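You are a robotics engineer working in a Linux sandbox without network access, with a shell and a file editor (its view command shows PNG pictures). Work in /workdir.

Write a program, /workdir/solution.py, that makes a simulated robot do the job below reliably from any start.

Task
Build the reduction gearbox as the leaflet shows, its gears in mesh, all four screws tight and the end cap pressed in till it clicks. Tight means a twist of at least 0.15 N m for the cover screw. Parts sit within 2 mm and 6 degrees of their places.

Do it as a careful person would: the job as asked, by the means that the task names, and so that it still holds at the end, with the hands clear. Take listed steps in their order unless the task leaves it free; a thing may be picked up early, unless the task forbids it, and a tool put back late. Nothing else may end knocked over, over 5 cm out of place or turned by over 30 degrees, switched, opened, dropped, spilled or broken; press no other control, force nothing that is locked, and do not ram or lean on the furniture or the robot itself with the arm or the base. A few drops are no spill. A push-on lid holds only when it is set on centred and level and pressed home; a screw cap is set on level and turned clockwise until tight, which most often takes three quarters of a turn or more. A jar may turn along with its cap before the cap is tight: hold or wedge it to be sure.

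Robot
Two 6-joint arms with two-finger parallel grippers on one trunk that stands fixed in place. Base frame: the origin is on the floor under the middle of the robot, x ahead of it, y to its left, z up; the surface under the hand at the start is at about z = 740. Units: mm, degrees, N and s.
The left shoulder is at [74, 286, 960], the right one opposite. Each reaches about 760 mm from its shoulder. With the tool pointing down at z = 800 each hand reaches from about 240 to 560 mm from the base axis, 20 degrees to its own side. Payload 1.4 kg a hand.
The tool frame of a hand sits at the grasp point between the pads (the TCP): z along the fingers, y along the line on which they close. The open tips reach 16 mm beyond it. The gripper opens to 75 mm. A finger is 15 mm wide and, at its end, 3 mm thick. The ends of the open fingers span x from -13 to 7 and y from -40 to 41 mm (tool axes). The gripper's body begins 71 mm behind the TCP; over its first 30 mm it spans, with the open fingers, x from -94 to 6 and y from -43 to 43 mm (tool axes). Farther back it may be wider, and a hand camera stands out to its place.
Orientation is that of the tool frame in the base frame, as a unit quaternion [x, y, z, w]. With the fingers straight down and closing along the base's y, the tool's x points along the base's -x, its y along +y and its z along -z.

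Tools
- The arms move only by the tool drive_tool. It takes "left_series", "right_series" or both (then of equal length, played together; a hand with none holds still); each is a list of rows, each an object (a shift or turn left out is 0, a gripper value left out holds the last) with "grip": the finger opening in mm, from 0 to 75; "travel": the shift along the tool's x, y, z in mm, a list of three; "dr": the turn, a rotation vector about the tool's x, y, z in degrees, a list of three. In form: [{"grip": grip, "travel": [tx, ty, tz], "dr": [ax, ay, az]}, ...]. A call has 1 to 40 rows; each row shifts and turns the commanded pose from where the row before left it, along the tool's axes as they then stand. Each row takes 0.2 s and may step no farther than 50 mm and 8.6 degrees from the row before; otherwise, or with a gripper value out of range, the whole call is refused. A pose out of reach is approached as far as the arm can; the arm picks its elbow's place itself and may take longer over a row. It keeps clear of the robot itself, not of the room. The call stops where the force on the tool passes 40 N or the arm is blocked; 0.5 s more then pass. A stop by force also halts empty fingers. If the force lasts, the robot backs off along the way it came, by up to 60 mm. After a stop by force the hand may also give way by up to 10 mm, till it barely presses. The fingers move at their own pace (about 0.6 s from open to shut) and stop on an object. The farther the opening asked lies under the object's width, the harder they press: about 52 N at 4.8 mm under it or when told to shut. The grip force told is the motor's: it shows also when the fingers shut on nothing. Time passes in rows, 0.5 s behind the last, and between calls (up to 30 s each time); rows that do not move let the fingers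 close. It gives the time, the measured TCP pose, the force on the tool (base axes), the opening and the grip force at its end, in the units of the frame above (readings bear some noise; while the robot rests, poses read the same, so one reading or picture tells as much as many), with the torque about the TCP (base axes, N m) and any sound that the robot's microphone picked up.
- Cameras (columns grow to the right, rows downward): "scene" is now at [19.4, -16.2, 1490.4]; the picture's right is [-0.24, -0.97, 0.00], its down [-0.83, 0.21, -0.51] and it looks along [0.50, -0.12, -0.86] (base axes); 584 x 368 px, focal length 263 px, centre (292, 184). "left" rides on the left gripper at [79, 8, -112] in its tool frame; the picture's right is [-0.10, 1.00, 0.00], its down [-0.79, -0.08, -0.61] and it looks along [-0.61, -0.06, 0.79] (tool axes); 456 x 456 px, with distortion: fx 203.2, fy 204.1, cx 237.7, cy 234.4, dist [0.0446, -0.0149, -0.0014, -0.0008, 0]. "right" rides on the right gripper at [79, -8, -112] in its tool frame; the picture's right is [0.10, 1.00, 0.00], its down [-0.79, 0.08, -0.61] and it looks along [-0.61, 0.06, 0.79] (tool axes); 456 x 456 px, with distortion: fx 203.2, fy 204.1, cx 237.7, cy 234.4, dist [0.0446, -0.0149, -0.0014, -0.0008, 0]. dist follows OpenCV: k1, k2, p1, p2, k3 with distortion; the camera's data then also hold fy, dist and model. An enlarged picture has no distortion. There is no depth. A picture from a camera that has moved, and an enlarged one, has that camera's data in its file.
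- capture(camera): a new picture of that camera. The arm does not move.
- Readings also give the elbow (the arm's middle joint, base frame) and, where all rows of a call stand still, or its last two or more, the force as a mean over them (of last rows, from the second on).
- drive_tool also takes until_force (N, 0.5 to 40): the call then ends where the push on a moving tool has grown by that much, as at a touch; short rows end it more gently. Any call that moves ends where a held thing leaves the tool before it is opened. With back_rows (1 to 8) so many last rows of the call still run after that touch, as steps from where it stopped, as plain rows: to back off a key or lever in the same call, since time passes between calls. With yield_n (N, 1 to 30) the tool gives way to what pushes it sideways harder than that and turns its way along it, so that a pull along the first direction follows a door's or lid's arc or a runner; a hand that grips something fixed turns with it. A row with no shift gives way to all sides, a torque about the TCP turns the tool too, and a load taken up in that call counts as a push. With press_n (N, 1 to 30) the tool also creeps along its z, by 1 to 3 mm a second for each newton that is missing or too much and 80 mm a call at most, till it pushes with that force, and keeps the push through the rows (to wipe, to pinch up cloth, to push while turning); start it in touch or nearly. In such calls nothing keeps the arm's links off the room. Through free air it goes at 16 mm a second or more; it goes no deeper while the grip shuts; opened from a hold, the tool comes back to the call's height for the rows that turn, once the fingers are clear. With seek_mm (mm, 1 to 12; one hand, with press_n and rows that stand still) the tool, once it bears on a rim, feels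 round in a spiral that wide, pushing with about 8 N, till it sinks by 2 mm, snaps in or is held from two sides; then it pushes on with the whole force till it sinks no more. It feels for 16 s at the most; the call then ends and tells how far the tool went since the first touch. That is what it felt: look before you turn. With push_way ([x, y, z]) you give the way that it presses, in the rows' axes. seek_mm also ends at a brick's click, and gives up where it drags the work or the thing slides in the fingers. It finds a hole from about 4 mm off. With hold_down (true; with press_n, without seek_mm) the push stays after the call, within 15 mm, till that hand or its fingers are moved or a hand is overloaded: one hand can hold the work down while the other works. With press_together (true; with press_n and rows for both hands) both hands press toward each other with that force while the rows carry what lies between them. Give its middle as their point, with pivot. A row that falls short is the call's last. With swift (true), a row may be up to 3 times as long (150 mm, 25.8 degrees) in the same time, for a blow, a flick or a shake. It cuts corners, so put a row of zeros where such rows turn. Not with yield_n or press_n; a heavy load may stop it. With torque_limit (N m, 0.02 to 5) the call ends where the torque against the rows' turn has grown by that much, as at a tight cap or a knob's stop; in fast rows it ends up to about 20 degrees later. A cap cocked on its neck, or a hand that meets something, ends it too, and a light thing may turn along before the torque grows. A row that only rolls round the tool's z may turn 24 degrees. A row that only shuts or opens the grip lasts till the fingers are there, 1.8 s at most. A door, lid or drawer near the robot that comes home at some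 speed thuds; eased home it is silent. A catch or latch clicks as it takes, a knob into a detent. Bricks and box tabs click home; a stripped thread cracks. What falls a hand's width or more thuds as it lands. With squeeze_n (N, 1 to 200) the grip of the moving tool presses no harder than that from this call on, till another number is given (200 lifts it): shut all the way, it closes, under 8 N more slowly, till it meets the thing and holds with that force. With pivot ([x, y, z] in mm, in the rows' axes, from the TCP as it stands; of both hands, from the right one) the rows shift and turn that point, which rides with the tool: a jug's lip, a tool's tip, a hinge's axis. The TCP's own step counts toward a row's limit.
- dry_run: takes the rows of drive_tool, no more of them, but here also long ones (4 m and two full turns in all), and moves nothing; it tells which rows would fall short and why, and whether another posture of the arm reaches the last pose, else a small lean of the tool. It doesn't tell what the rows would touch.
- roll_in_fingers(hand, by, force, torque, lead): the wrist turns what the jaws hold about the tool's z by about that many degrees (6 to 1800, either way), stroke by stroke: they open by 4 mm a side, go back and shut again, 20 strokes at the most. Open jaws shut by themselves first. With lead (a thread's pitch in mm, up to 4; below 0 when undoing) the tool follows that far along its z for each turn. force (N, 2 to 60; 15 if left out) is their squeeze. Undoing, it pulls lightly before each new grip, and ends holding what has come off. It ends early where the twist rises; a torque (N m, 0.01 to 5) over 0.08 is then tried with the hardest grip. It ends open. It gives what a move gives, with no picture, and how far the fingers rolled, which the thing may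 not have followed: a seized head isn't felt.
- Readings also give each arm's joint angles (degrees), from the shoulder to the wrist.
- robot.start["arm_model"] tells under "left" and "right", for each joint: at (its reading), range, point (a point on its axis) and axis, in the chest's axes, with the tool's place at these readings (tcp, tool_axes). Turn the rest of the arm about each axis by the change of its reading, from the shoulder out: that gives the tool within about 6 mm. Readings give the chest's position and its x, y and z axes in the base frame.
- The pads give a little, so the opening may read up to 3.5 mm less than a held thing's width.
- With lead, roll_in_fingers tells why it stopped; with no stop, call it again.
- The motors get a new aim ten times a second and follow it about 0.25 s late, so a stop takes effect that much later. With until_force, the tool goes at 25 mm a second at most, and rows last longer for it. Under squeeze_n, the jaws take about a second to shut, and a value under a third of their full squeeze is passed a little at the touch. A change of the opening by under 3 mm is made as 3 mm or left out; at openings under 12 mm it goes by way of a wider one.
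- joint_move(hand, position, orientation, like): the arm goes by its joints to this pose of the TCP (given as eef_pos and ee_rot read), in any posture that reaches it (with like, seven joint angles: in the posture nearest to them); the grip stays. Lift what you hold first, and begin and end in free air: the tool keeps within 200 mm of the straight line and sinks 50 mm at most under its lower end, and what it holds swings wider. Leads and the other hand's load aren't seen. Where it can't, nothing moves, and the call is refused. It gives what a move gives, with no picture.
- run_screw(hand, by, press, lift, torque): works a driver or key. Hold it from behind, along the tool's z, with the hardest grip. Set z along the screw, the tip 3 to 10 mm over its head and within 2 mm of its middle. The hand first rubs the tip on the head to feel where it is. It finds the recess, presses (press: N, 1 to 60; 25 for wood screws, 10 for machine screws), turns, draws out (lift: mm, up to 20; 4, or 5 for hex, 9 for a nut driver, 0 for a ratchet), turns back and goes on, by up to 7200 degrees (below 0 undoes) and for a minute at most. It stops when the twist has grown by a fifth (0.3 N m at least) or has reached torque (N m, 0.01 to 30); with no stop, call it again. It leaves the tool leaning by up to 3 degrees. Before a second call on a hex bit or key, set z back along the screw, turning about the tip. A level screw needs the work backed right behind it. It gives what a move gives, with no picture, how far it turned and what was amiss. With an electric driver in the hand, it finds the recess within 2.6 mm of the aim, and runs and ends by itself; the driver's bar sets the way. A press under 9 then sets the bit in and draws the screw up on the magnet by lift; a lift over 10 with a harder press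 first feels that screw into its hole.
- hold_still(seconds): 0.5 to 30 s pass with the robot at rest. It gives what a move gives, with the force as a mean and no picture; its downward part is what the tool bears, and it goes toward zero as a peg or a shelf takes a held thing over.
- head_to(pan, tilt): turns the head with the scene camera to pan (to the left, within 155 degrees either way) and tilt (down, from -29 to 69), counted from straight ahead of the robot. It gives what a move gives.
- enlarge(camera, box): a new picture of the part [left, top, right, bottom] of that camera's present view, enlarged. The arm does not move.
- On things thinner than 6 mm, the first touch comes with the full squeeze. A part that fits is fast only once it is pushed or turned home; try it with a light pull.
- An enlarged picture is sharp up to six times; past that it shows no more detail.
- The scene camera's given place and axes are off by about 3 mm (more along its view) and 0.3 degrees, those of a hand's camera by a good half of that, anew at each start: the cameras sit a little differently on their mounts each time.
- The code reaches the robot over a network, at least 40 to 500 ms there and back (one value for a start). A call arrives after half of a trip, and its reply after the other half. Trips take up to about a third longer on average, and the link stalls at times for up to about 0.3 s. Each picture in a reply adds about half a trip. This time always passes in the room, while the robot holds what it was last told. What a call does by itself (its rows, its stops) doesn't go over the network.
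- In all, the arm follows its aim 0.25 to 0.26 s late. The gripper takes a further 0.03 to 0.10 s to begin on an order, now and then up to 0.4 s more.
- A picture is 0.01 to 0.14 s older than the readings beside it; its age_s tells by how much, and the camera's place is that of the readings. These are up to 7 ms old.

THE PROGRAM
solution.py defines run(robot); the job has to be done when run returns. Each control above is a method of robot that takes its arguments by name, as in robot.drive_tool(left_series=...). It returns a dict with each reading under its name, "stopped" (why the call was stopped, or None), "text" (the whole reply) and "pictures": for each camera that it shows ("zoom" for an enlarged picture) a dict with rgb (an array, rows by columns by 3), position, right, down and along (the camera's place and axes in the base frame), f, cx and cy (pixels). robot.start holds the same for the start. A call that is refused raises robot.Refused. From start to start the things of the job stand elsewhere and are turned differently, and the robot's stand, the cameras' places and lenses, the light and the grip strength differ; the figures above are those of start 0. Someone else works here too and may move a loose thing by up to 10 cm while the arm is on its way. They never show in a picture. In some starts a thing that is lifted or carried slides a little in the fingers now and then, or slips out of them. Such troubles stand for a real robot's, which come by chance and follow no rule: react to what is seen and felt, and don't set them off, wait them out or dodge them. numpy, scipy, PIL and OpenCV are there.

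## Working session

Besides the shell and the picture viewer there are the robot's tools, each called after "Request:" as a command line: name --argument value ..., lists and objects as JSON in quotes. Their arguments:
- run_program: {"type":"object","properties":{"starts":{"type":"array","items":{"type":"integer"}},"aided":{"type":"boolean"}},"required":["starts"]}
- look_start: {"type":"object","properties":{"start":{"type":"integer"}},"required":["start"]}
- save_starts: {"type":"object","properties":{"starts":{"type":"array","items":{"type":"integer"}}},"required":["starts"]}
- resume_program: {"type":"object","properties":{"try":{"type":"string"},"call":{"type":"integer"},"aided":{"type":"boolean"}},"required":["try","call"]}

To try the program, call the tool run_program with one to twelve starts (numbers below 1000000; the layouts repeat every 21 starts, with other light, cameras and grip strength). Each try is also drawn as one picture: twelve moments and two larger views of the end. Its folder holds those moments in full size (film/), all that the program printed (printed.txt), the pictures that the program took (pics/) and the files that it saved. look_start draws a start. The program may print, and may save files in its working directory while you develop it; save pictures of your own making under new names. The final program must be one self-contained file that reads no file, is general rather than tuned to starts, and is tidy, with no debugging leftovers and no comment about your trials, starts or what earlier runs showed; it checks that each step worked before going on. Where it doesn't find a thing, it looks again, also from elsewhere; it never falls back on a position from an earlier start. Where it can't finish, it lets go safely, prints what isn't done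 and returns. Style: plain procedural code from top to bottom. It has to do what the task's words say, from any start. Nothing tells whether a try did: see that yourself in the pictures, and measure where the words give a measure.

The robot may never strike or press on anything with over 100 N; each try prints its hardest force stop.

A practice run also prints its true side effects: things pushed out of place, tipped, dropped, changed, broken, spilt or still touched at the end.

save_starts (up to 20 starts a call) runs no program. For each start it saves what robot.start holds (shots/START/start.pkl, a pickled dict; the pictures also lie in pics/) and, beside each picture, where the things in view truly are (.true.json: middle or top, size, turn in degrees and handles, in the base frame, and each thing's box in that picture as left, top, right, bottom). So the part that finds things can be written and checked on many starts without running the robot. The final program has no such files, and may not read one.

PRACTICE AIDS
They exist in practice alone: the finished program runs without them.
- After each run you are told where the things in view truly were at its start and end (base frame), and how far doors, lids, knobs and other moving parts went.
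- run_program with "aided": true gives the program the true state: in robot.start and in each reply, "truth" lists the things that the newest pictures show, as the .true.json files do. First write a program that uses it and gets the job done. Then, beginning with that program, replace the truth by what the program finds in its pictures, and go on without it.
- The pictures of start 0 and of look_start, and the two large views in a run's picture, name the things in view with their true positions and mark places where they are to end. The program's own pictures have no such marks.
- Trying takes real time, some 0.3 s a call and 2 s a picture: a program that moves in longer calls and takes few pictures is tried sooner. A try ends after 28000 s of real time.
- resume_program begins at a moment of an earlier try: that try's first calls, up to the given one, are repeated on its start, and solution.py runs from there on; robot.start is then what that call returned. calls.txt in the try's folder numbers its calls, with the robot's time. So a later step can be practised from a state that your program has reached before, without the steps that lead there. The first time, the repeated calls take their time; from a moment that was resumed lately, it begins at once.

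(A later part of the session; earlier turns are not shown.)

```bash
cd /workdir && cat src/5_motion.py
```

```text
# ---------------------------------------------------------------- keeping clear

MARGINS = {1: np.inf, 3: 3.0, 6: 1.0, 12: 0.3}   # what it costs a grasp to come so near to something


def built():
    """The kinds and poses of the parts that are in the gearbox so far."""
    return [(kind, state["housing"]["pose"] @ seat) for kind, seat in state["built"]]


def obstacles(*spared):
    """Maps of the heights of everything but some things, as they are and widened by each margin."""
    heights = state["fixtures"].copy()
    things = [(thing["kind"], thing["pose"]) for thing in state["things"] if id(thing) not in map(id, spared)] + built()
    for kind, pose in sorted(things, key=lambda item: not SHAPES[item[0]]["hollows"]):
        for block in SHAPES[kind]["blocks"]:
            points = apply(pose, block_points(block, 3))
            paint(heights, points, points[:, 2].max())
        for hollow in SHAPES[kind]["hollows"]:
            paint(heights, apply(pose, block_points(hollow, 3)), pose[2, 3] + max(hollow[5], 0), lower=True)
    return {margin: cv2.dilate(heights, round_kernel(margin)) for margin in (0, *MARGINS)}


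def clearance(heights, poses, points):
    """For each pose, by how much the points of its frame stay above a map."""
    places = apply(poses, points)
    return (places[..., 2] - look_up(heights, places)).min(-1)


def crowding(maps, poses, points):
    """For each pose, the cost of how near the points of its frame come to other things."""
    cost = np.zeros(poses.shape[:-2])
    near = cost == 0
    for margin, price in sorted(MARGINS.items(), reverse=True):
        near[near] = clearance(maps[margin], poses[near], points) < 0
        cost[near] += price
    return cost


def hand_points(hand):
    """Points on the hand and on what it holds, in the tool frame."""
    points = [both_fingers(opening(hand)), body_points(hand)]
    if state["held"][hand]:
        thing, grasp = state["held"][hand]
        points += [apply(inv(grasp), block_points(block, 8)) for block in SHAPES[thing["kind"]]["blocks"]]
    return np.vstack(points)


def route(hand, goal):
    """Tool poses up, across at the lowest level that clears everything, and down to the goal, with a halt at each corner."""
    start, points = tool(hand), hand_points(hand)
    heights = obstacles(state["held"][hand] and state["held"][hand][0])[12]
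    for level in np.arange(BENCH + 40, BENCH + 300, 15):
        ends = np.array([raised(pose, max(0, level - pose[2, 3])) for pose in (start, goal)])
        joints = np.clip(inverse(hand, ends)[0], LIMITS[:, 0] + [0, 0, 18, 0, 0, 0] + 1, LIMITS[:, 1] - 1)
        if clearance(heights, forward(hand, np.linspace(*joints, 50)), points).min() > 14:
            break
    path = forward(hand, np.linspace(*joints, 50))
    steps = inv(path[:-1]) @ path[1:]
    pace = max(max(norm(six[:3]) / 44, norm(six[3:]) / 7.8) for six in map(untwist, steps))
    path = forward(hand, np.linspace(*joints, int(49 * pace) + 2))
    return [path[0], *path, path[-1], goal]


def travel(hand, goal, grip=None):
    """Takes a hand to a pose in free air, with the other arm out of its way."""
    for other in SIDE:
        if other != hand:
            park(other)
    state["parked"].discard(hand)
    move(hand, route(hand, goal), grip=grip, step=45)


def park(hand):
    if hand not in state["parked"]:
        rest = frame([90, 570 * SIDE[hand], 1000]) @ pointing(83 * SIDE[hand], 0)
        drive(hand, route(hand, rest), step=45)
        state["parked"].add(hand)


def viewpoints(hand, target, ranges=(90, 140)):
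    """Free tool poses from which the hand camera looks steeply at a point, past the fingers."""
    azimuth = heading(target - arm_base(hand))
    poses = np.array([frame(target) @ pointing(azimuth + aside, tilt) @ frame([-ahead, 0, -far]) for far in ranges
                      for tilt, ahead in ((0, -20), (15, -10), (-20, -20), (30, 10), (45, 35))
                      for aside in (0, 25, -25, 50, -50, 80, -80)])
    return poses[(room(hand, poses) > 10) & (clearance(obstacles()[12], poses, hand_points(hand)) > 25)]


# ---------------------------------------------------------------- calibration

SIGHTINGS = 4   # of the housing, for each arm


def calibrate_camera(hand):
    """Finds where the hand camera sits on the gripper, from the outline of the open fingers."""
    points, tangents = [], []
    for side in (1, -1):
        corners = (FINGER_EDGE + Y * opening(hand) / 2) * [1, side, 1]
        for a, b in zip(corners, corners[1:]):
            shares = np.linspace(0.12, 0.88, 24) if norm(b - a) > 5 else np.linspace(0.3, 0.7, 4)
            points.append(a + np.outer(shares, b - a))
            tangents.append(np.tile(side * (b - a) / norm(b - a), (len(shares), 1)))
    model = {"points": np.vstack(points), "tangents": np.vstack(tangents), "polarity": -np.ones(len(np.vstack(points)))}
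    lens = dict(state["lens"][hand], pose=state["mount"][hand])
    view = dict(zoom(hand, lens, model["points"] * [1, 1.15, 1]), pose=lens["pose"])
    pose, quality = fit(view, model, np.eye(4), (2, 2, 2, 0.12, 0.12, 0.12), reaches=(14, 12, 8, 5, 3, 2.5))
    if quality > 0.5:
        state["mount"][hand] = inv(pose) @ lens["pose"]
    return quality > 0.5


def solve_offsets(sightings):
    """Finds the offsets of the joint readings and the housing's pose that agree best with the
    sightings. Gives how far each sighting is off then, in units of the usual scatter."""
    guess, before = state["housing"]["pose"], np.ravel([state["offsets"][hand] for hand in SIDE])

    def unpack(numbers):
        return dict(zip(SIDE, numbers[3:].reshape(2, 6))), guess @ twist(np.r_[numbers[:2], 0, 0, 0, numbers[2]])

    def errors(numbers):
        offsets, housing = unpack(numbers)
        misses = [untwist(inv(housing) @ shifted_joints(hand, read, offsets[hand]) @ seen)
                  for hand, read, seen in sightings]
        return np.r_[(np.array(misses) / [1, 1, 1.3, 0.35, 0.35, 0.25]).ravel(), numbers[:3] / [5, 5, 1], numbers[3:] / 1.7]

    solution = least_squares(errors, np.r_[0, 0, 0, before], loss="soft_l1")
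    state["offsets"], pose = unpack(solution.x)
    return pose, abs(solution.fun[:-15]).reshape(-1, 6).max(1)


def calibrate_arms():
    """Looks at the housing from several postures of each arm that can get there. Gives its pose."""
    sightings, pose = [], state["housing"]["pose"]
    state["ready"], views = set(), {hand: viewpoints(hand, apply(pose, Z * FLANGE)) for hand in SIDE}
    for hand, poses in views.items():
        if len(poses) < np.clip(max(map(len, views.values())), SIGHTINGS, 12):
            continue
        joints, order = inverse(hand, poses)[0], [0]
        while len(order) < SIGHTINGS:
            order.append(norm((joints[:, None] - joints[order]) / [1, 1, 1, 1, 1, 2], axis=2).min(1).argmax())
        for count, index in enumerate(sorted(order, key=lambda k: joints[k, 5])):
            travel(hand, poses[index], grip=75)
            if hand not in state["mounted"] and calibrate_camera(hand):
                state["mounted"].add(hand)
            view = camera_view(hand, surround(SHAPES["housing"], pose, 25 if count else 55))
            guesses = [pose @ frame(Z * rise) @ turn(Z, yaw) for rise in (0, -12, 12) for yaw in (0, -4, 4)]
            seen, _ = match(view, SHAPES["housing"], guesses, 25 if count else 55, (15, 15, 15, 4, 4, 4))
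            seen, quality = fit(view, SHAPES["housing"], seen, (15, 15, 15, 4, 4, 4))
            if quality > 0.55:
                sightings.append((hand, read_pose(hand), inv(tool(hand)) @ seen))
                pose, misses = solve_offsets(sightings)
        agreeing = sightings and sum(misses[[seen[0] == hand for seen in sightings]] < 4)
        require(agreeing and agreeing >= SIGHTINGS - 1, "the sightings of the housing disagree")
        state["ready"].add(hand)
    require(state["ready"], "the housing is out of reach")
    return pose


# ---------------------------------------------------------------- surveying

def head_tiles():
    for hand in SIDE:
        park(hand)
    whole = state["lens"]["scene"]
    return [enlarged("scene", whole, pixels(whole, [x, y, BENCH]), whole["f"] / 950) for x, y in TILES]


def loose(kind):
    """The things of a kind that aren't built in yet, the nearest to the gearbox first."""
    return sorted((thing for thing in state["things"] if thing["kind"] == kind),
                  key=lambda thing: norm((thing["pose"] - state["housing"]["pose"])[:2, 3]))


def wanted():
    """How many parts of each kind are still to be built in."""
    return {kind: count - [other for other, _ in state["built"]].count(kind) for kind, count in COUNTS.items()}


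def on_gearbox(thing):
    place = apply(inv(state["housing"]["pose"]), thing["pose"][:3, 3])
    return place[2] > 4 and abs(place[0]) < 94 and abs(place[1]) < 48


def survey(tiles):
    """Maps the bench anew from the head camera's pictures. Parts known to lie on the gearbox are kept."""
    view = stitch([dict(tile, pose=state["head error"] @ tile["pose"]) for tile in tiles])
    masks, housing = colours(view), state["housing"]
    covered = any(thing["kind"] == "cover" and on_gearbox(thing) for thing in state["things"])
    pose = None if covered else find_slab(view, gearbox_shape())
    if pose is not None:
        housing["pose"] = pose if pose[:3, 0] @ housing["pose"][:3, 0] > 0 else pose @ turn(Z, 180)
    things = [thing for thing in state["things"] if thing is not housing and on_gearbox(thing)] + [housing]
    for kind, pose in [(thing["kind"], thing["pose"]) for thing in things] + built():
        hide_thing(view, kind, pose)
    missing = {kind: count - [thing["kind"] for thing in things].count(kind) for kind, count in wanted().items()}
    pose = find_slab(view, SHAPES["cover"]) if missing["cover"] else None
    if pose is not None:
        things.append({"kind": "cover", "pose": pose})
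        hide_thing(view, "cover", pose)
    state["mat"], state["fixtures"] = hide_clutter(view, masks)
    racks = add_fixtures(view, masks, state["fixtures"])
    state["things"] = things + find_loose(view, masks, missing, racks)


def calibrate():
    """Maps the bench, calibrates the arms on the housing, and fits the head camera to them."""
    tiles = head_tiles()
    survey(tiles)
    view = camera_view("scene", surround(SHAPES["housing"], state["housing"]["pose"], 25))
    seen, quality = match(view, SHAPES["housing"], [state["housing"]["pose"]], 15, (20, 20, 20, 3, 3, 3))
    require(quality > 0.5, "the housing isn't found")
    correction = calibrate_arms() @ inv(seen)
    require(norm(apply(correction, seen[:3, 3]) - seen[:3, 3]) < 35, "the housing has been moved")
    state["head error"] = correction @ state["head error"]
    survey(tiles)


def scan(kind):
    """Searches the bench with the hand cameras for parts of a kind that the head camera doesn't see."""
    state["ruled out"] = []
    for hand in sorted(state["ready"], key=lambda hand: (hand == "left") == (kind in ("screw", "cap", "cover"))):
        for x, y in ((440, 190), (560, 330), (460, 470), (580, 60)):
            missing = wanted()[kind] - len(loose(kind))
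            spot = np.array([x, y * SIDE[hand], BENCH])
            poses = viewpoints(hand, spot, ranges=(190, 150))
            if missing <= 0 or not len(poses):
                continue
            travel(hand, poses[0], grip=75)
            view = stitch([camera_view(hand, spot + 150 * np.array([X, -X, Y, -Y]))])
            masks = colours(view)
            view["free"] *= state["mat"]
            for other in [(thing["kind"], thing["pose"]) for thing in state["things"]] + built():
                hide_thing(view, *other)
            racks = add_fixtures(view, masks, state["fixtures"].copy())
            state["things"] += find_loose(view, masks, dict(dict.fromkeys(COUNTS, 0), **{kind: missing}), racks)


def wake(robot):
    """Takes note of the cameras, and turns the head to the bench."""
    state.update(robot=robot, read=dict(robot.start), heard="", things=[], built=[], shunned=[], parked=set(),
                 mounted=set(), ready=set(), housing={"kind": "housing", "pose": standing(500, 0, 90)},
                 held=dict.fromkeys(SIDE), offsets=dict.fromkeys(SIDE, np.zeros(6)),
                 fixtures=np.full(MAP_SIZE, BENCH + 120, "f4"))
    state["head error"], state["ruled out"] = np.eye(4), []
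    state["lens"] = {hand: as_view(robot.start["pictures"][hand]) for hand in SIDE}
    state["mount"] = {hand: inv(read_pose(hand)) @ state["lens"][hand]["pose"] for hand in SIDE}
    call("head_to", pan=0, tilt=58)
    state["lens"]["scene"] = as_view(call("capture", camera="scene")["pictures"]["scene"])
```

```bash
cd /workdir && cat src/6_grasps.py
```

```text
# ---------------------------------------------------------------- choosing grasps

def hold(width, low, tilt, cost=0.0, at=np.eye(4), depth=2.0):
    """A way to hold a thing: in the frame at, the fingers lean by tilt and reach down to the height low."""
    axes, pad = pointing(0, tilt), np.array([3 * np.clip(tilt / 20, -1, 1), 0, 16 - depth])
    below = min(apply(axes, [[6, 0, 16], [-6, 0, 16]] - pad)[:, 2])
    return {"pose": at @ frame(Z * (low - below)) @ axes @ frame(-pad), "width": width, "cost": cost}


def lying_holds(width, height, leaning, low, depth):
    """Ways to hold a thing that leans, round a point of its axis."""
    return [hold(width, low, tilt, 0, frame(Z * height) @ turn(Y, -leaning) @ turn(Z, way), depth)
            for tilt in (-33, -27, -15, 0, 15, 28, 36, 43) for way in (0, 180)]


def askew_holds():
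    """Ways to take a lying screw at any angle to its axis, round its middle or its head."""
    ways = []
    for skew in np.arange(0.0, 360, 18):
        across, along = abs(np.cos(np.radians(skew))), abs(np.sin(np.radians(skew)))
        for height, width in [(12, min(13 * across + 24 * along, 25))] + [(20, 15)] * int(along < 0.7):
            at = frame(Z * height) @ turn(Y, -78) @ turn(Z, skew)
            ways += [hold(width, -0.5 - 0.21 * height, tilt, across * along, at, 3) for tilt in (-15, 0, 15, 28, 36, 43, 48)]
    return ways


def wall_holds(width, low, depth, places):
    """Ways to pinch a wall of the housing or the cover; a place is (x, y, the wall's heading, cost)."""
    return [hold(width, low, tilt, cost, turn(Z, half) @ frame([x, y, 0]) @ turn(Z, angle + way), depth)
            for x, y, angle, cost in places for half in (0, 180) for way in (0, 180) for tilt in TILTS[:-1]]


TILTS = (0, 10, 20, 28, 35, 42, -12)
HOLDS = {
    "cover": [hold(42, 9, tilt, depth=4) for tilt in TILTS],
    "bearing": [hold(28, 2.5, tilt) for tilt in TILTS + (46, 49)],
    "cap": [hold(34, 4.5, tilt) for tilt in TILTS + (49,)],
    "cluster": [hold(17.1, 38.5, tilt, depth=3) for tilt in TILTS + (50, 58)],
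    "output": [hold(11.6, 56, tilt, depth=9) for tilt in TILTS + (50, 57, 64, 70)] + lying_holds(11.6, 58, 90, -9, 6),
    "screw": [hold(13, 16.5, tilt) for tilt in TILTS] + lying_holds(13, 20, 78, -4.7, 3),
}
HOLDS["pinion"] = HOLDS["output"]
SLIDING_HOLDS = {
    "housing": wall_holds(11, 22, 12, [(0, 42.5, 0, 0), (35, 42.5, 0, 1), (-35, 42.5, 0, 1), (88, 0, 90, 1.5)]),
    "cover": wall_holds(42, 9, 4, [(0, 0, 0, 0), (35, 0, 0, 0.3)])
    + wall_holds(8.5, 9, 4, [(45 + 17.5 * np.sin(angle), 17.5 * np.cos(angle), -np.degrees(angle), 1)
                             for angle in np.radians(np.arange(0, 181, 20))]),
}
PRESSING_HOLDS = {"bearing": [hold(19, 8, tilt) for tilt in TILTS], "cap": [hold(0, 12, tilt) for tilt in TILTS]}
REGRASP = 2.0   # what it costs to set a thing down and take it up again


def effort(hand, poses, width, gap, maps):
    """What it costs to have the hand at tool poses with each finger a gap away from the thing."""
    tilt = 180 - lean(poses)
    cost = np.where((tilt < 72) & (abs(poses[..., 2, 1]) < 0.38) & (hand in state["ready"]), (tilt / 45) ** 2, np.inf)
    for failed in state["shunned"]:
        cost += (norm((poses - failed)[..., :2, 3], axis=-1) < 30) * (norm((poses - failed)[..., :3, :3], axis=(-2, -1)) < 0.5)
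    near = poses[np.isfinite(cost)]
    reach = np.minimum(room(hand, near), room(hand, raised(near, 50)) + 4)
    cost[np.isfinite(cost)] += np.where(reach > 6, np.clip(1 - reach / 40, 0, 1) + (inverse(hand, near)[0][:, 5] / 130) ** 2, np.inf)
    near = poses[np.isfinite(cost)]
    fingers = np.vstack([both_fingers(width + 2 * gap), both_fingers(width + 4)])
    hitting = clearance(maps[12], near, body_points(hand)) < 4
    cost[np.isfinite(cost)] += np.where(hitting, np.inf, crowding(maps, near, fingers))
    return cost


def grasp_costs(kind, poses, gap, maps, ways=HOLDS):
    """For each pose of a thing, and each hand's ways to hold it: the least cost, and the grasp for that."""
    spins = turn(Z, np.arange(0, 360, 180 if SHAPES[kind]["hollows"] else 15))
    costs, grasps = [], []
    for hand in SIDE:
        for way in ways[kind]:
            choice = spins @ way["pose"]
            cost = effort(hand, np.array(poses)[:, None] @ choice, way["width"], gap, maps)
            costs.append(cost.min(1) + way["cost"] / 2)
            grasps.append(choice[cost.argmin(1)])
    return np.transpose(costs), np.swapaxes(grasps, 0, 1)


def ground(maps):
    """For each spot of the map: its place, the free space round it (below zero within things) and how far it is from an arm."""
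    free = (state["mat"] & (maps[1] <= BENCH)).astype("u1")
    places = MAP_CORNER - np.indices(MAP_SIZE).transpose(1, 2, 0)
    space = cv2.distanceTransform(free, cv2.DIST_L2, 5) - cv2.distanceTransform(1 - free, cv2.DIST_L2, 5)
    return places, space, np.min([norm(places - arm_base(hand)[:2], axis=2) for hand in SIDE], 0)


def stage_poses(thing, maps):
    """Poses on free spots of the mat in which a thing can be set down: upright, or as it has lain."""
    kind, leaning = thing["kind"], lean(thing["pose"])
    places, space, far = ground(maps)
    merit = np.where((space > 32) & (far > 270) & (far < 560), np.minimum(space, 75) - abs(far - 380) / 5, -np.inf)
    if kind == "cover":
        turns = [(0, azimuth) for azimuth in np.arange(0.0, 180, 15)]
    else:
        turns = [(leaning, azimuth) for azimuth in np.arange(0.0, 360, 30) if leaning > 45]
        turns += [(0, 0)] * (kind != "screw" or not turns)
    poses = []
    while np.isfinite(merit.max()) and len(poses) < 12 * len(turns):
        spot = places[np.unravel_index(merit.argmax(), MAP_SIZE)]
        merit[norm(places - spot, axis=2) < 70] = -np.inf
        for pose in (resting(kind, spot, *angles) for angles in turns):
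            points = apply(pose, SHAPES[kind]["points"])
            if look_up(state["mat"], points).all() and look_up(maps[12], points).max() <= BENCH:
                poses.append(pose)
    return poses


def plan_carry(thing, targets, maps):
    """The first carry on the cheapest way to bring a thing to one of some targets, with up to two stops on the bench."""
    kind = thing["kind"]
    (wide,), (wide_grasps,) = grasp_costs(kind, [thing["pose"]], 6, maps)
    (tight,), (tight_grasps,) = grasp_costs(kind, [thing["pose"]], 3, maps)
    taking = np.minimum(wide, tight + 1.5)
    goals, onward = targets, [0.0] * len(targets)
    putting, releases = grasp_costs(kind, goals, 2.5, maps)
    putting[(np.array(goals)[:, None] @ releases)[..., 2, 0] < -0.7] = np.inf   # the camera would be too low to see the seat
    stages = stage_poses(thing, maps) if (taking + putting).min() > taking.min() + putting.min() + REGRASP else []
    if stages:
        costs, grasps = grasp_costs(kind, stages, 6, maps)
        last = REGRASP + (costs + putting.min(0)).min(1)
        onward += list(np.minimum(last, REGRASP + ((costs[:, None] + costs).min(2) + last).min(1)))
        goals, putting, releases = goals + stages, np.vstack([putting, costs]), np.vstack([releases, grasps])
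    total = taking + putting + np.array(onward)[:, None]
    goal, k = np.unravel_index(total.argmin(), total.shape)
    grasp, gap = (wide_grasps[k], 6) if wide[k] <= taking[k] else (tight_grasps[k], 3)
    return {"cost": total.min(), "thing": thing, "hand": list(SIDE)[k // len(HOLDS[kind])], "grasp": grasp, "gap": gap,
            "width": HOLDS[kind][k % len(HOLDS[kind])]["width"], "final": goal < len(targets),
            "target": goals[goal] @ releases[goal, k] @ inv(grasp)}


def plan_snatch(thing, maps):
    """A carry to open ground for a lying screw that the fingers can take only askew, so that it may turn in them."""
    pose = thing["pose"] = resting("screw", middle_of("screw", thing["pose"]), 78, heading(thing["pose"][:3, 2]))
    stages, plans = np.reshape(stage_poses(thing, maps), (-1, 4, 4)), [{"cost": np.inf}]
    for hand in SIDE:
        for way in askew_holds():
            taking = effort(hand, pose @ way["pose"][None], way["width"], 4, maps)[0] + way["cost"] + 2 * REGRASP
            if np.isfinite(taking) and len(stages):
                total = taking + effort(hand, stages @ way["pose"], way["width"], 6, maps) + np.arange(len(stages)) / 50
                plans.append({"cost": total.min(), "thing": thing, "hand": hand, "grasp": way["pose"], "gap": 4, "askew": True,
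                              "width": way["width"], "final": False, "target": stages[total.argmin()]})
    return min(plans, key=lambda plan: plan["cost"])


def rake_spot(kind, pose):
    """The top of a flat thing where a fingertip gets hold of it: a screw's head, else the middle."""
    return np.r_[apply(pose, 20 * Z * (kind == "screw"))[:2], top_of(kind, pose)]


def plan_rake(thing, maps):
    """A stroke of the closed fingertips that draws a flat thing to open ground or toward an arm.
    The hand reaches farthest when it is rolled on its side."""
    kind, plans = thing["kind"], [{"cost": np.inf}]
    _, space, far = ground(maps)
    strokes = np.vstack([length * turn(Z, np.arange(0, 360, 15))[:, :3, 0] for length in range(20, 61, 5)])
    lanes = middle_of(kind, thing["pose"]) + strokes[:, None] * np.linspace(0, 1, 12)[:, None]
    widths = look_up(space, lanes)
    merit = np.minimum(widths, 30) - 1.5 * np.maximum(look_up(far, lanes), 600)
    gain = (merit[:, -1] - merit[:, 0]) * (widths.min(1) >= min(widths[0, 0] - 1, 19)) - norm(strokes, axis=1) / 20
    stroke, spot = strokes[gain.argmax()], rake_spot(kind, thing["pose"])
    for hand in state["ready"] if gain.max() > 5 else ():
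        tilts, rolls, asides = np.reshape(np.meshgrid((-20, 15, 30, 42, 50, 55), (0, 70, -70, 100, -100), range(-60, 61, 20)), (3, -1))
        axes = pointing(heading(spot - arm_base(hand)) + asides, tilts) @ turn(Z, rolls)
        corners = apply(axes, [(x, y, 16) for x in (-6, 6) for y in (-1, 1)])
        touches = frame(-corners[np.arange(len(axes)), corners[..., 2].argmin(1)] - 2 * stroke / norm(stroke)) @ axes
        poses = frame(spot + np.array([25 * Z, 2 * Z, 2 * Z + stroke / 2, 2 * Z + stroke]))[:, None] @ touches
        cost = 8 + (tilts / 45) ** 2 + abs(rolls) / 100 + abs(asides) / 200 + crowding(maps, poses, both_fingers(0)).max(0) / 4
        cost[(room(hand, poses).min(0) < 3) | (clearance(maps[6], poses, body_points(hand)).min(0) < 3)] = np.inf
        plans.append({"cost": cost.min(), "thing": thing, "hand": hand, "touch": touches[cost.argmin()], "stroke": stroke})
    return min(plans, key=lambda plan: plan["cost"])


def plan_slide(thing, unfitness):
    """The cheapest straight slide of the housing or the cover to a place that is fit for the work. Parts
    are in its way if it would meet them, or if the housing would end between them and the arms."""
    kind, slab = thing["kind"], SHAPES[thing["kind"]]["blocks"][0][:5]
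    parts = [other for other in state["things"] if not SHAPES[other["kind"]]["hollows"]]
    maps, rim = obstacles(thing, *parts), outline(*slab, 1, 8)[0]
    steps = np.mgrid[-280:41:20, -240:241:20, -75:76:15].reshape(3, -1).T[:, None] * np.linspace(0, 1, 11)[:, None]
    paths = frame(steps * [1, 1, 0]) @ thing["pose"] @ turn(Z, steps[..., 2])
    cost = 2 * norm(steps[:, -1] / [100, 100, 60], axis=1) + crowding(maps, paths[:, 1:], rim).max(1)
    for margin, price in ((8, np.inf), (20, 1), (35, 1)):
        cost[~look_up(cv2.erode(state["mat"].astype("u1"), round_kernel(margin)), apply(paths[:, -1], rim)).all(1)] += price
    cost[np.isfinite(cost)] += unfitness(paths[np.isfinite(cost), -1], maps)
    in_way = np.zeros((len(paths), len(parts)), bool)
    for k, part in enumerate(parts):
        spot, size = middle_of(part["kind"], part["pose"]), max(block[2] for block in SHAPES[part["kind"]]["blocks"])
        in_way[:, k] = (block_distance(apply(inv(paths), [spot]), slab + (-99, 99)) < size + 14).any((1, 2))
        back = min(((arm_base(hand) - spot) * [1, 1, 0] for hand in SIDE), key=norm)
        if kind == "housing" and norm(back) > 500:
            lane = spot + np.outer([40, 80, 120], back / norm(back))
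            in_way[:, k] |= (block_distance(apply(inv(paths[:, -1]), lane), slab + (-99, 99)) < 15).any(1)
    cost += REGRASP * in_way.sum(1)
    best = np.argsort(cost)[:150]
    plans = [{"cost": np.inf}]
    for hand in SIDE:
        ways = SLIDING_HOLDS[kind]
        starting = np.array([effort(hand, thing["pose"] @ way["pose"][None], way["width"], 6, maps)[0] + way["cost"] for way in ways])
        for way in (ways[k] for k in np.argsort(starting)[:25] if np.isfinite(starting[k])):
            total = cost[best] + way["cost"] + 2 * effort(hand, paths[best, ::2] @ way["pose"], way["width"], 6, maps).max(1)
            k = best[total.argmin()]
            plans.append({"cost": total.min(), "thing": thing, "hand": hand, "grasp": way["pose"], "gap": 6,
                          "width": way["width"], "path": paths[k], "in way": [parts[n] for n in np.flatnonzero(in_way[k])]})
    return min(plans, key=lambda plan: plan["cost"])


# ---------------------------------------------------------------- looking with the hand camera

def holding(hand):
    """The kind of the thing in a hand, and its pose."""
    thing, grasp = state["held"][hand]
    return thing["kind"], tool(hand) @ inv(grasp)


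def look(camera, model, poses, span, spread, before=(), least=0.45, **scene):
    """Where a camera finds a thing that is expected at one of some poses behind others, or None.
    A bearing is known by the red of its seal alone."""
    view = dict(camera_view(camera, surround(model, poses[0], np.max(span) + 6)), **scene)
    if model is SHAPES["bearing"]:
        view["rgb"] = np.maximum(view["rgb"] @ np.tile(np.float32([[2], [-1], [-1]]), 3), 0)
    for other in before:
        hide_thing(view, *other)
    pose, quality = match(view, model, poses, span, spread)
    return pose if quality > least else None


def look_in_hand(hand):
    """Measures how the thing sits in the fingers; it may have slid or swung between the pads.
    A screw that is seen along its axis shows only where its head is."""
    require(opening(hand) > 6, "the part has slipped out of the fingers")
    thing, grasp = state["held"][hand]
    model, pad, eye = SHAPES[thing["kind"]], frame(12 * Z), (grasp @ state["mount"][hand])[:3, 3]
    spread = (2, 2, 2, 3, 3, 1.5 if model["hollows"] else 0.01)
    near = [(x, 0, 0, 0, 0, 0) for x in (0, -3, 3)]
    far = [(x, 0, z, 0, swing, 0) for x in (0, -4, 4) for z in (0, -4, 4, 8) for swing in (0, -5, 5, -10, 10, -17, 17)]
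    if thing["kind"] == "screw" and norm(eye[:2]) < 0.4 * eye[2]:
        spread, far = (2, 2, 0.1, 0.1, 0.1, 0.01), [(x, 0, 0, 0, 0, 0) for x in (-1.5, 1.5, 5)]
    for slips in (near, far):
        guesses = [tool(hand) @ pad @ twist(slip) @ inv(grasp @ pad) for slip in slips]
        seen = look(hand, model, guesses, (1, 2.5), spread, least=0.5)
        if seen is not None:
            state["held"][hand] = thing, inv(seen) @ tool(hand)
            return
    raise Trouble("the part doesn't sit in the fingers as it should")


def look_at_gearbox(hand, span, *before):
    """The housing's pose as a hand camera sees it now, past some things and what the hand holds."""
    before += (holding(hand),) if state["held"][hand] else ()
    seen = look(hand, gearbox_shape(), [state["housing"]["pose"]], span, (6, 6, 5, 0.7, 0.7, 2), before)
    require(seen is not None, "the gearbox isn't seen where it was")
    state["housing"]["pose"] = standing(*apply(seen, Z * FLANGE)[:2], heading(seen[:3, 0]))
    return seen


# ---------------------------------------------------------------- moving things on the bench

def top_of(kind, pose):
    return max(apply(pose, block_points(block, 3))[:, 2].max() for block in SHAPES[kind]["blocks"])


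def forget(thing):
    state["things"] = [other for other in state["things"] if other is not thing]


def locate(hand, thing, pose, span, doubt):
    """Where the hand camera finds a resting thing within span mm of a pose. One that leans may also point
    up to doubt degrees another way."""
    kind, middle = thing["kind"], frame(middle_of(thing["kind"], pose))
    turns = sorted(range(-doubt, doubt + 1, 8), key=abs) if lean(pose) > 12 else [0]
    guesses = [middle @ turn(Z, angle) @ inv(middle) @ pose for angle in turns]
    seen = look(hand, SHAPES[kind], guesses, span, rest_spread(kind, pose, height=4), heights=obstacles(thing)[0])
    if seen is None and kind != "housing":
        state["ruled out"].append((kind, thing["pose"][:3, 3]))
        forget(thing)
    require(seen is not None, f"the {kind} isn't where it was")
    return seen


def note(thing, seen):
    """Enters a thing in the map as a hand camera has seen it; small shifts are put down to the arm."""
    shift = middle_of(thing["kind"], thing["pose"]) - middle_of(thing["kind"], seen)
    thing["pose"] = frame(shift if norm(shift[:2]) < 7 else shift * Z) @ seen


def pick(plan):
    """Finds a thing with the hand camera and grasps it. Tells whether it did: a thing that is found
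    to point another way than planned for is only noted."""
    hand, thing, grasp = plan["hand"], plan["thing"], plan["grasp"]
    kind, pose = thing["kind"], thing["pose"]
    above = top_of(kind, pose) - apply(pose @ grasp, both_fingers(0))[:, 2].min()
    travel(hand, raised(pose @ grasp, above + 35), grip=plan["width"] + 2 * plan["gap"])
    for span, doubt in ((24, 176 if kind == "screw" else 32), (6, 8), (4, 0), (4, 0)):
        pose = locate(hand, thing, pose, span, doubt)
        if lean(inv(thing["pose"]) @ pose) > 12:
            note(thing, pose)
            return False
        goal = raised(pose @ grasp, above + 6)
        if span < 24 and norm((goal - tool(hand))[:2, 3]) < 1.2:
            break
        move(hand, [goal])
    move(hand, [pose @ grasp], step=10)
    set_grip(hand, 0)
    centring = frame(Y * (inv(tool(hand)) @ pose @ grasp)[1, 3])
    state["held"][hand] = thing, inv(pose) @ tool(hand) @ centring
    if opening(hand) < 5 or abs(opening(hand) - plan["width"] + 1) > 3 and "askew" not in plan:
        let_go(hand, plan["gap"], above + 20)
        raise Trouble(f"the fingers have missed the {kind}")
    return True


def let_go(hand, gap, rise):
    """Opens the fingers by a gap on each side and lifts the hand away."""
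    state["held"][hand][0]["pose"], state["held"][hand] = holding(hand)[1], None
    set_grip(hand, opening(hand) + 1.2 + 2 * gap)
    move(hand, [raised(tool(hand), rise)], step=15)


def set_down(hand, target, square=True):
    """Sets the held thing down on the bench; if it was grasped square, after a look at how it sits."""
    travel(hand, raised(target @ state["held"][hand][1], 14))
    if square:
        with suppress(Trouble):
            look_in_hand(hand)
    thing, grasp = state["held"][hand]
    move(hand, [raised(target @ grasp, 5)], step=8)
    move(hand, [raised(target @ grasp, -1.5)], step=3)
    let_go(hand, 5, top_of(thing["kind"], target) - BENCH + 10)
    thing["pose"] = target


def put_away(hand):
    """Sets the held thing down on the nearest free spot that suits the way it is held."""
    thing, grasp = state["held"][hand]
    maps = obstacles(thing)
    spins = turn(Z, np.arange(0, 360, 360 if SHAPES[thing["kind"]]["hollows"] else 15))
    poses = (np.array(stage_poses(thing, maps)).reshape(-1, 1, 4, 4) @ spins).reshape(-1, 4, 4)
    cost = effort(hand, poses @ grasp, opening(hand), 6, maps) + norm((poses - tool(hand))[:, :2, 3], axis=1) / 200
    set_down(hand, poses[cost.argmin()] if np.isfinite(cost).any() else thing["pose"])


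def rake(plan):
    """Sets the closed fingertips on a flat thing with a light push and draws it along."""
    hand, thing, stroke = plan["hand"], plan["thing"], frame(plan["stroke"])
    kind, pose = thing["kind"], thing["pose"]
    travel(hand, raised(frame(rake_spot(kind, pose)) @ plan["touch"], 25), grip=0)
    for span, doubt, height in ((24, 176, 10), (6, 8, 6), (4, 8, 3)):
        pose = locate(hand, thing, pose, span, doubt)
        touch = frame(rake_spot(kind, pose)) @ plan["touch"]
        move(hand, [raised(touch, height)], step=10)
    commands = [straining(hand, raised(aim, -2), np.r_[-2 * Z, 0, 0, 0]) for aim in (touch, stroke @ touch)]
    move(hand, [*commands, raised(stroke @ touch, 30)], step=4, start=raised(touch, height))
    note(thing, locate(hand, thing, frame(plan["stroke"] / 2) @ pose, 40, 176))


def fetch(things, targets):
    """Takes up one of some things so that the hand can bring it to one of the targets. Where no one
    grasp will do, it moves the thing to a better spot first and takes it up anew. Gives the last plan."""
    for _ in range(8):
        plans = []
        for thing in things:
            plans.append(plan_carry(thing, targets, obstacles(thing)))
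            if plans[-1]["cost"] < 3:
                break
        for thing in things if min(plan["cost"] for plan in plans) > 7 else ():
            if thing["kind"] == "screw" and lean(thing["pose"]) > 45:
                plans.append(plan_snatch(thing, obstacles(thing)))
            if top_of(thing["kind"], thing["pose"]) < BENCH + 17:
                plans.append(plan_rake(thing, obstacles(thing)))
        plan = min(plans, key=lambda plan: plan["cost"])
        require(np.isfinite(plan["cost"]), f"the {things[0]['kind']} can't be grasped where it lies")
        if "stroke" in plan:
            rake(plan)
        elif pick(plan):
            if plan["final"]:
                return plan
            set_down(plan["hand"], plan["target"], "askew" not in plan)
        things = [plan["thing"]]
    raise Trouble(f"the {things[0]['kind']} can't be brought to its place")


def slide(plan):
    """Pinches the housing or the cover and drags it along a path, with a level force that grows as needed."""
    hand, thing = plan["hand"], plan["thing"]
    pick(plan)
    command = aim = tool(hand)
    goal = plan["path"][-1] @ inv(thing["pose"]) @ command
    load, level = np.zeros(6), [0, 1, 5]
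    for _ in range(40):
        here = tool(hand)
        left, lag = (np.r_[(pose - here)[:2, 3], untwist(pose @ inv(here))[5]] for pose in (goal, aim))
        if norm(left / [6, 6, 3]) < 1 or norm(load[:2]) > 32 or abs(load[5]) > 2.6:
            break
        give = jacobian(hand, here)[:, level]
        load[level] += np.linalg.solve(give.T / np.degrees(STIFFNESS) @ give, lag * [0.001, 0.001, np.radians(1)])
        left *= max(0, 1 - 1 / norm(left / [18, 18, 7]))
        aim = frame([-left[0], -left[1], 0]) @ frame(goal[:3, 3], (turn(Z, -left[2]) @ goal)[:3, :3])
        command, start = straining(hand, aim, load), command
        if drive(hand, [command], step=12, rest=1, start=start)["stopped"]:
            command = tool(hand)
            break
    drive(hand, [tool(hand)], step=12, rest=2, start=command)
    let_go(hand, 6, 45)
    thing["pose"] = standing(*thing["pose"][:2, 3], heading(thing["pose"][:3, 0]))


def relocate(thing, unfitness):
    """Slides the housing or the cover to a better place if that pays, after clearing its way. Tells whether it did."""
    for _ in range(10):
        present = unfitness(thing["pose"][None], obstacles(thing))[0]
        plan = plan_slide(thing, unfitness) if present > 4 else {"cost": np.inf}
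        if plan["cost"] + 1 >= present:
            break
        if not plan["in way"]:
            slide(plan)
            return True
        part = max(plan["in way"], key=lambda part: top_of(part["kind"], part["pose"]))
        maps = obstacles(part)
        for heights in maps.values():
            paint(heights, apply(plan["path"], outline(0, 0, 115, 70, 30, 0, 20)[0]).reshape(-1, 3), BENCH + 60)
        targets = stage_poses(part, maps)
        require(targets, f"there is no room to move the {part['kind']} aside")
        carry = fetch([part], targets)
        set_down(carry["hand"], carry["target"])
    return False
```

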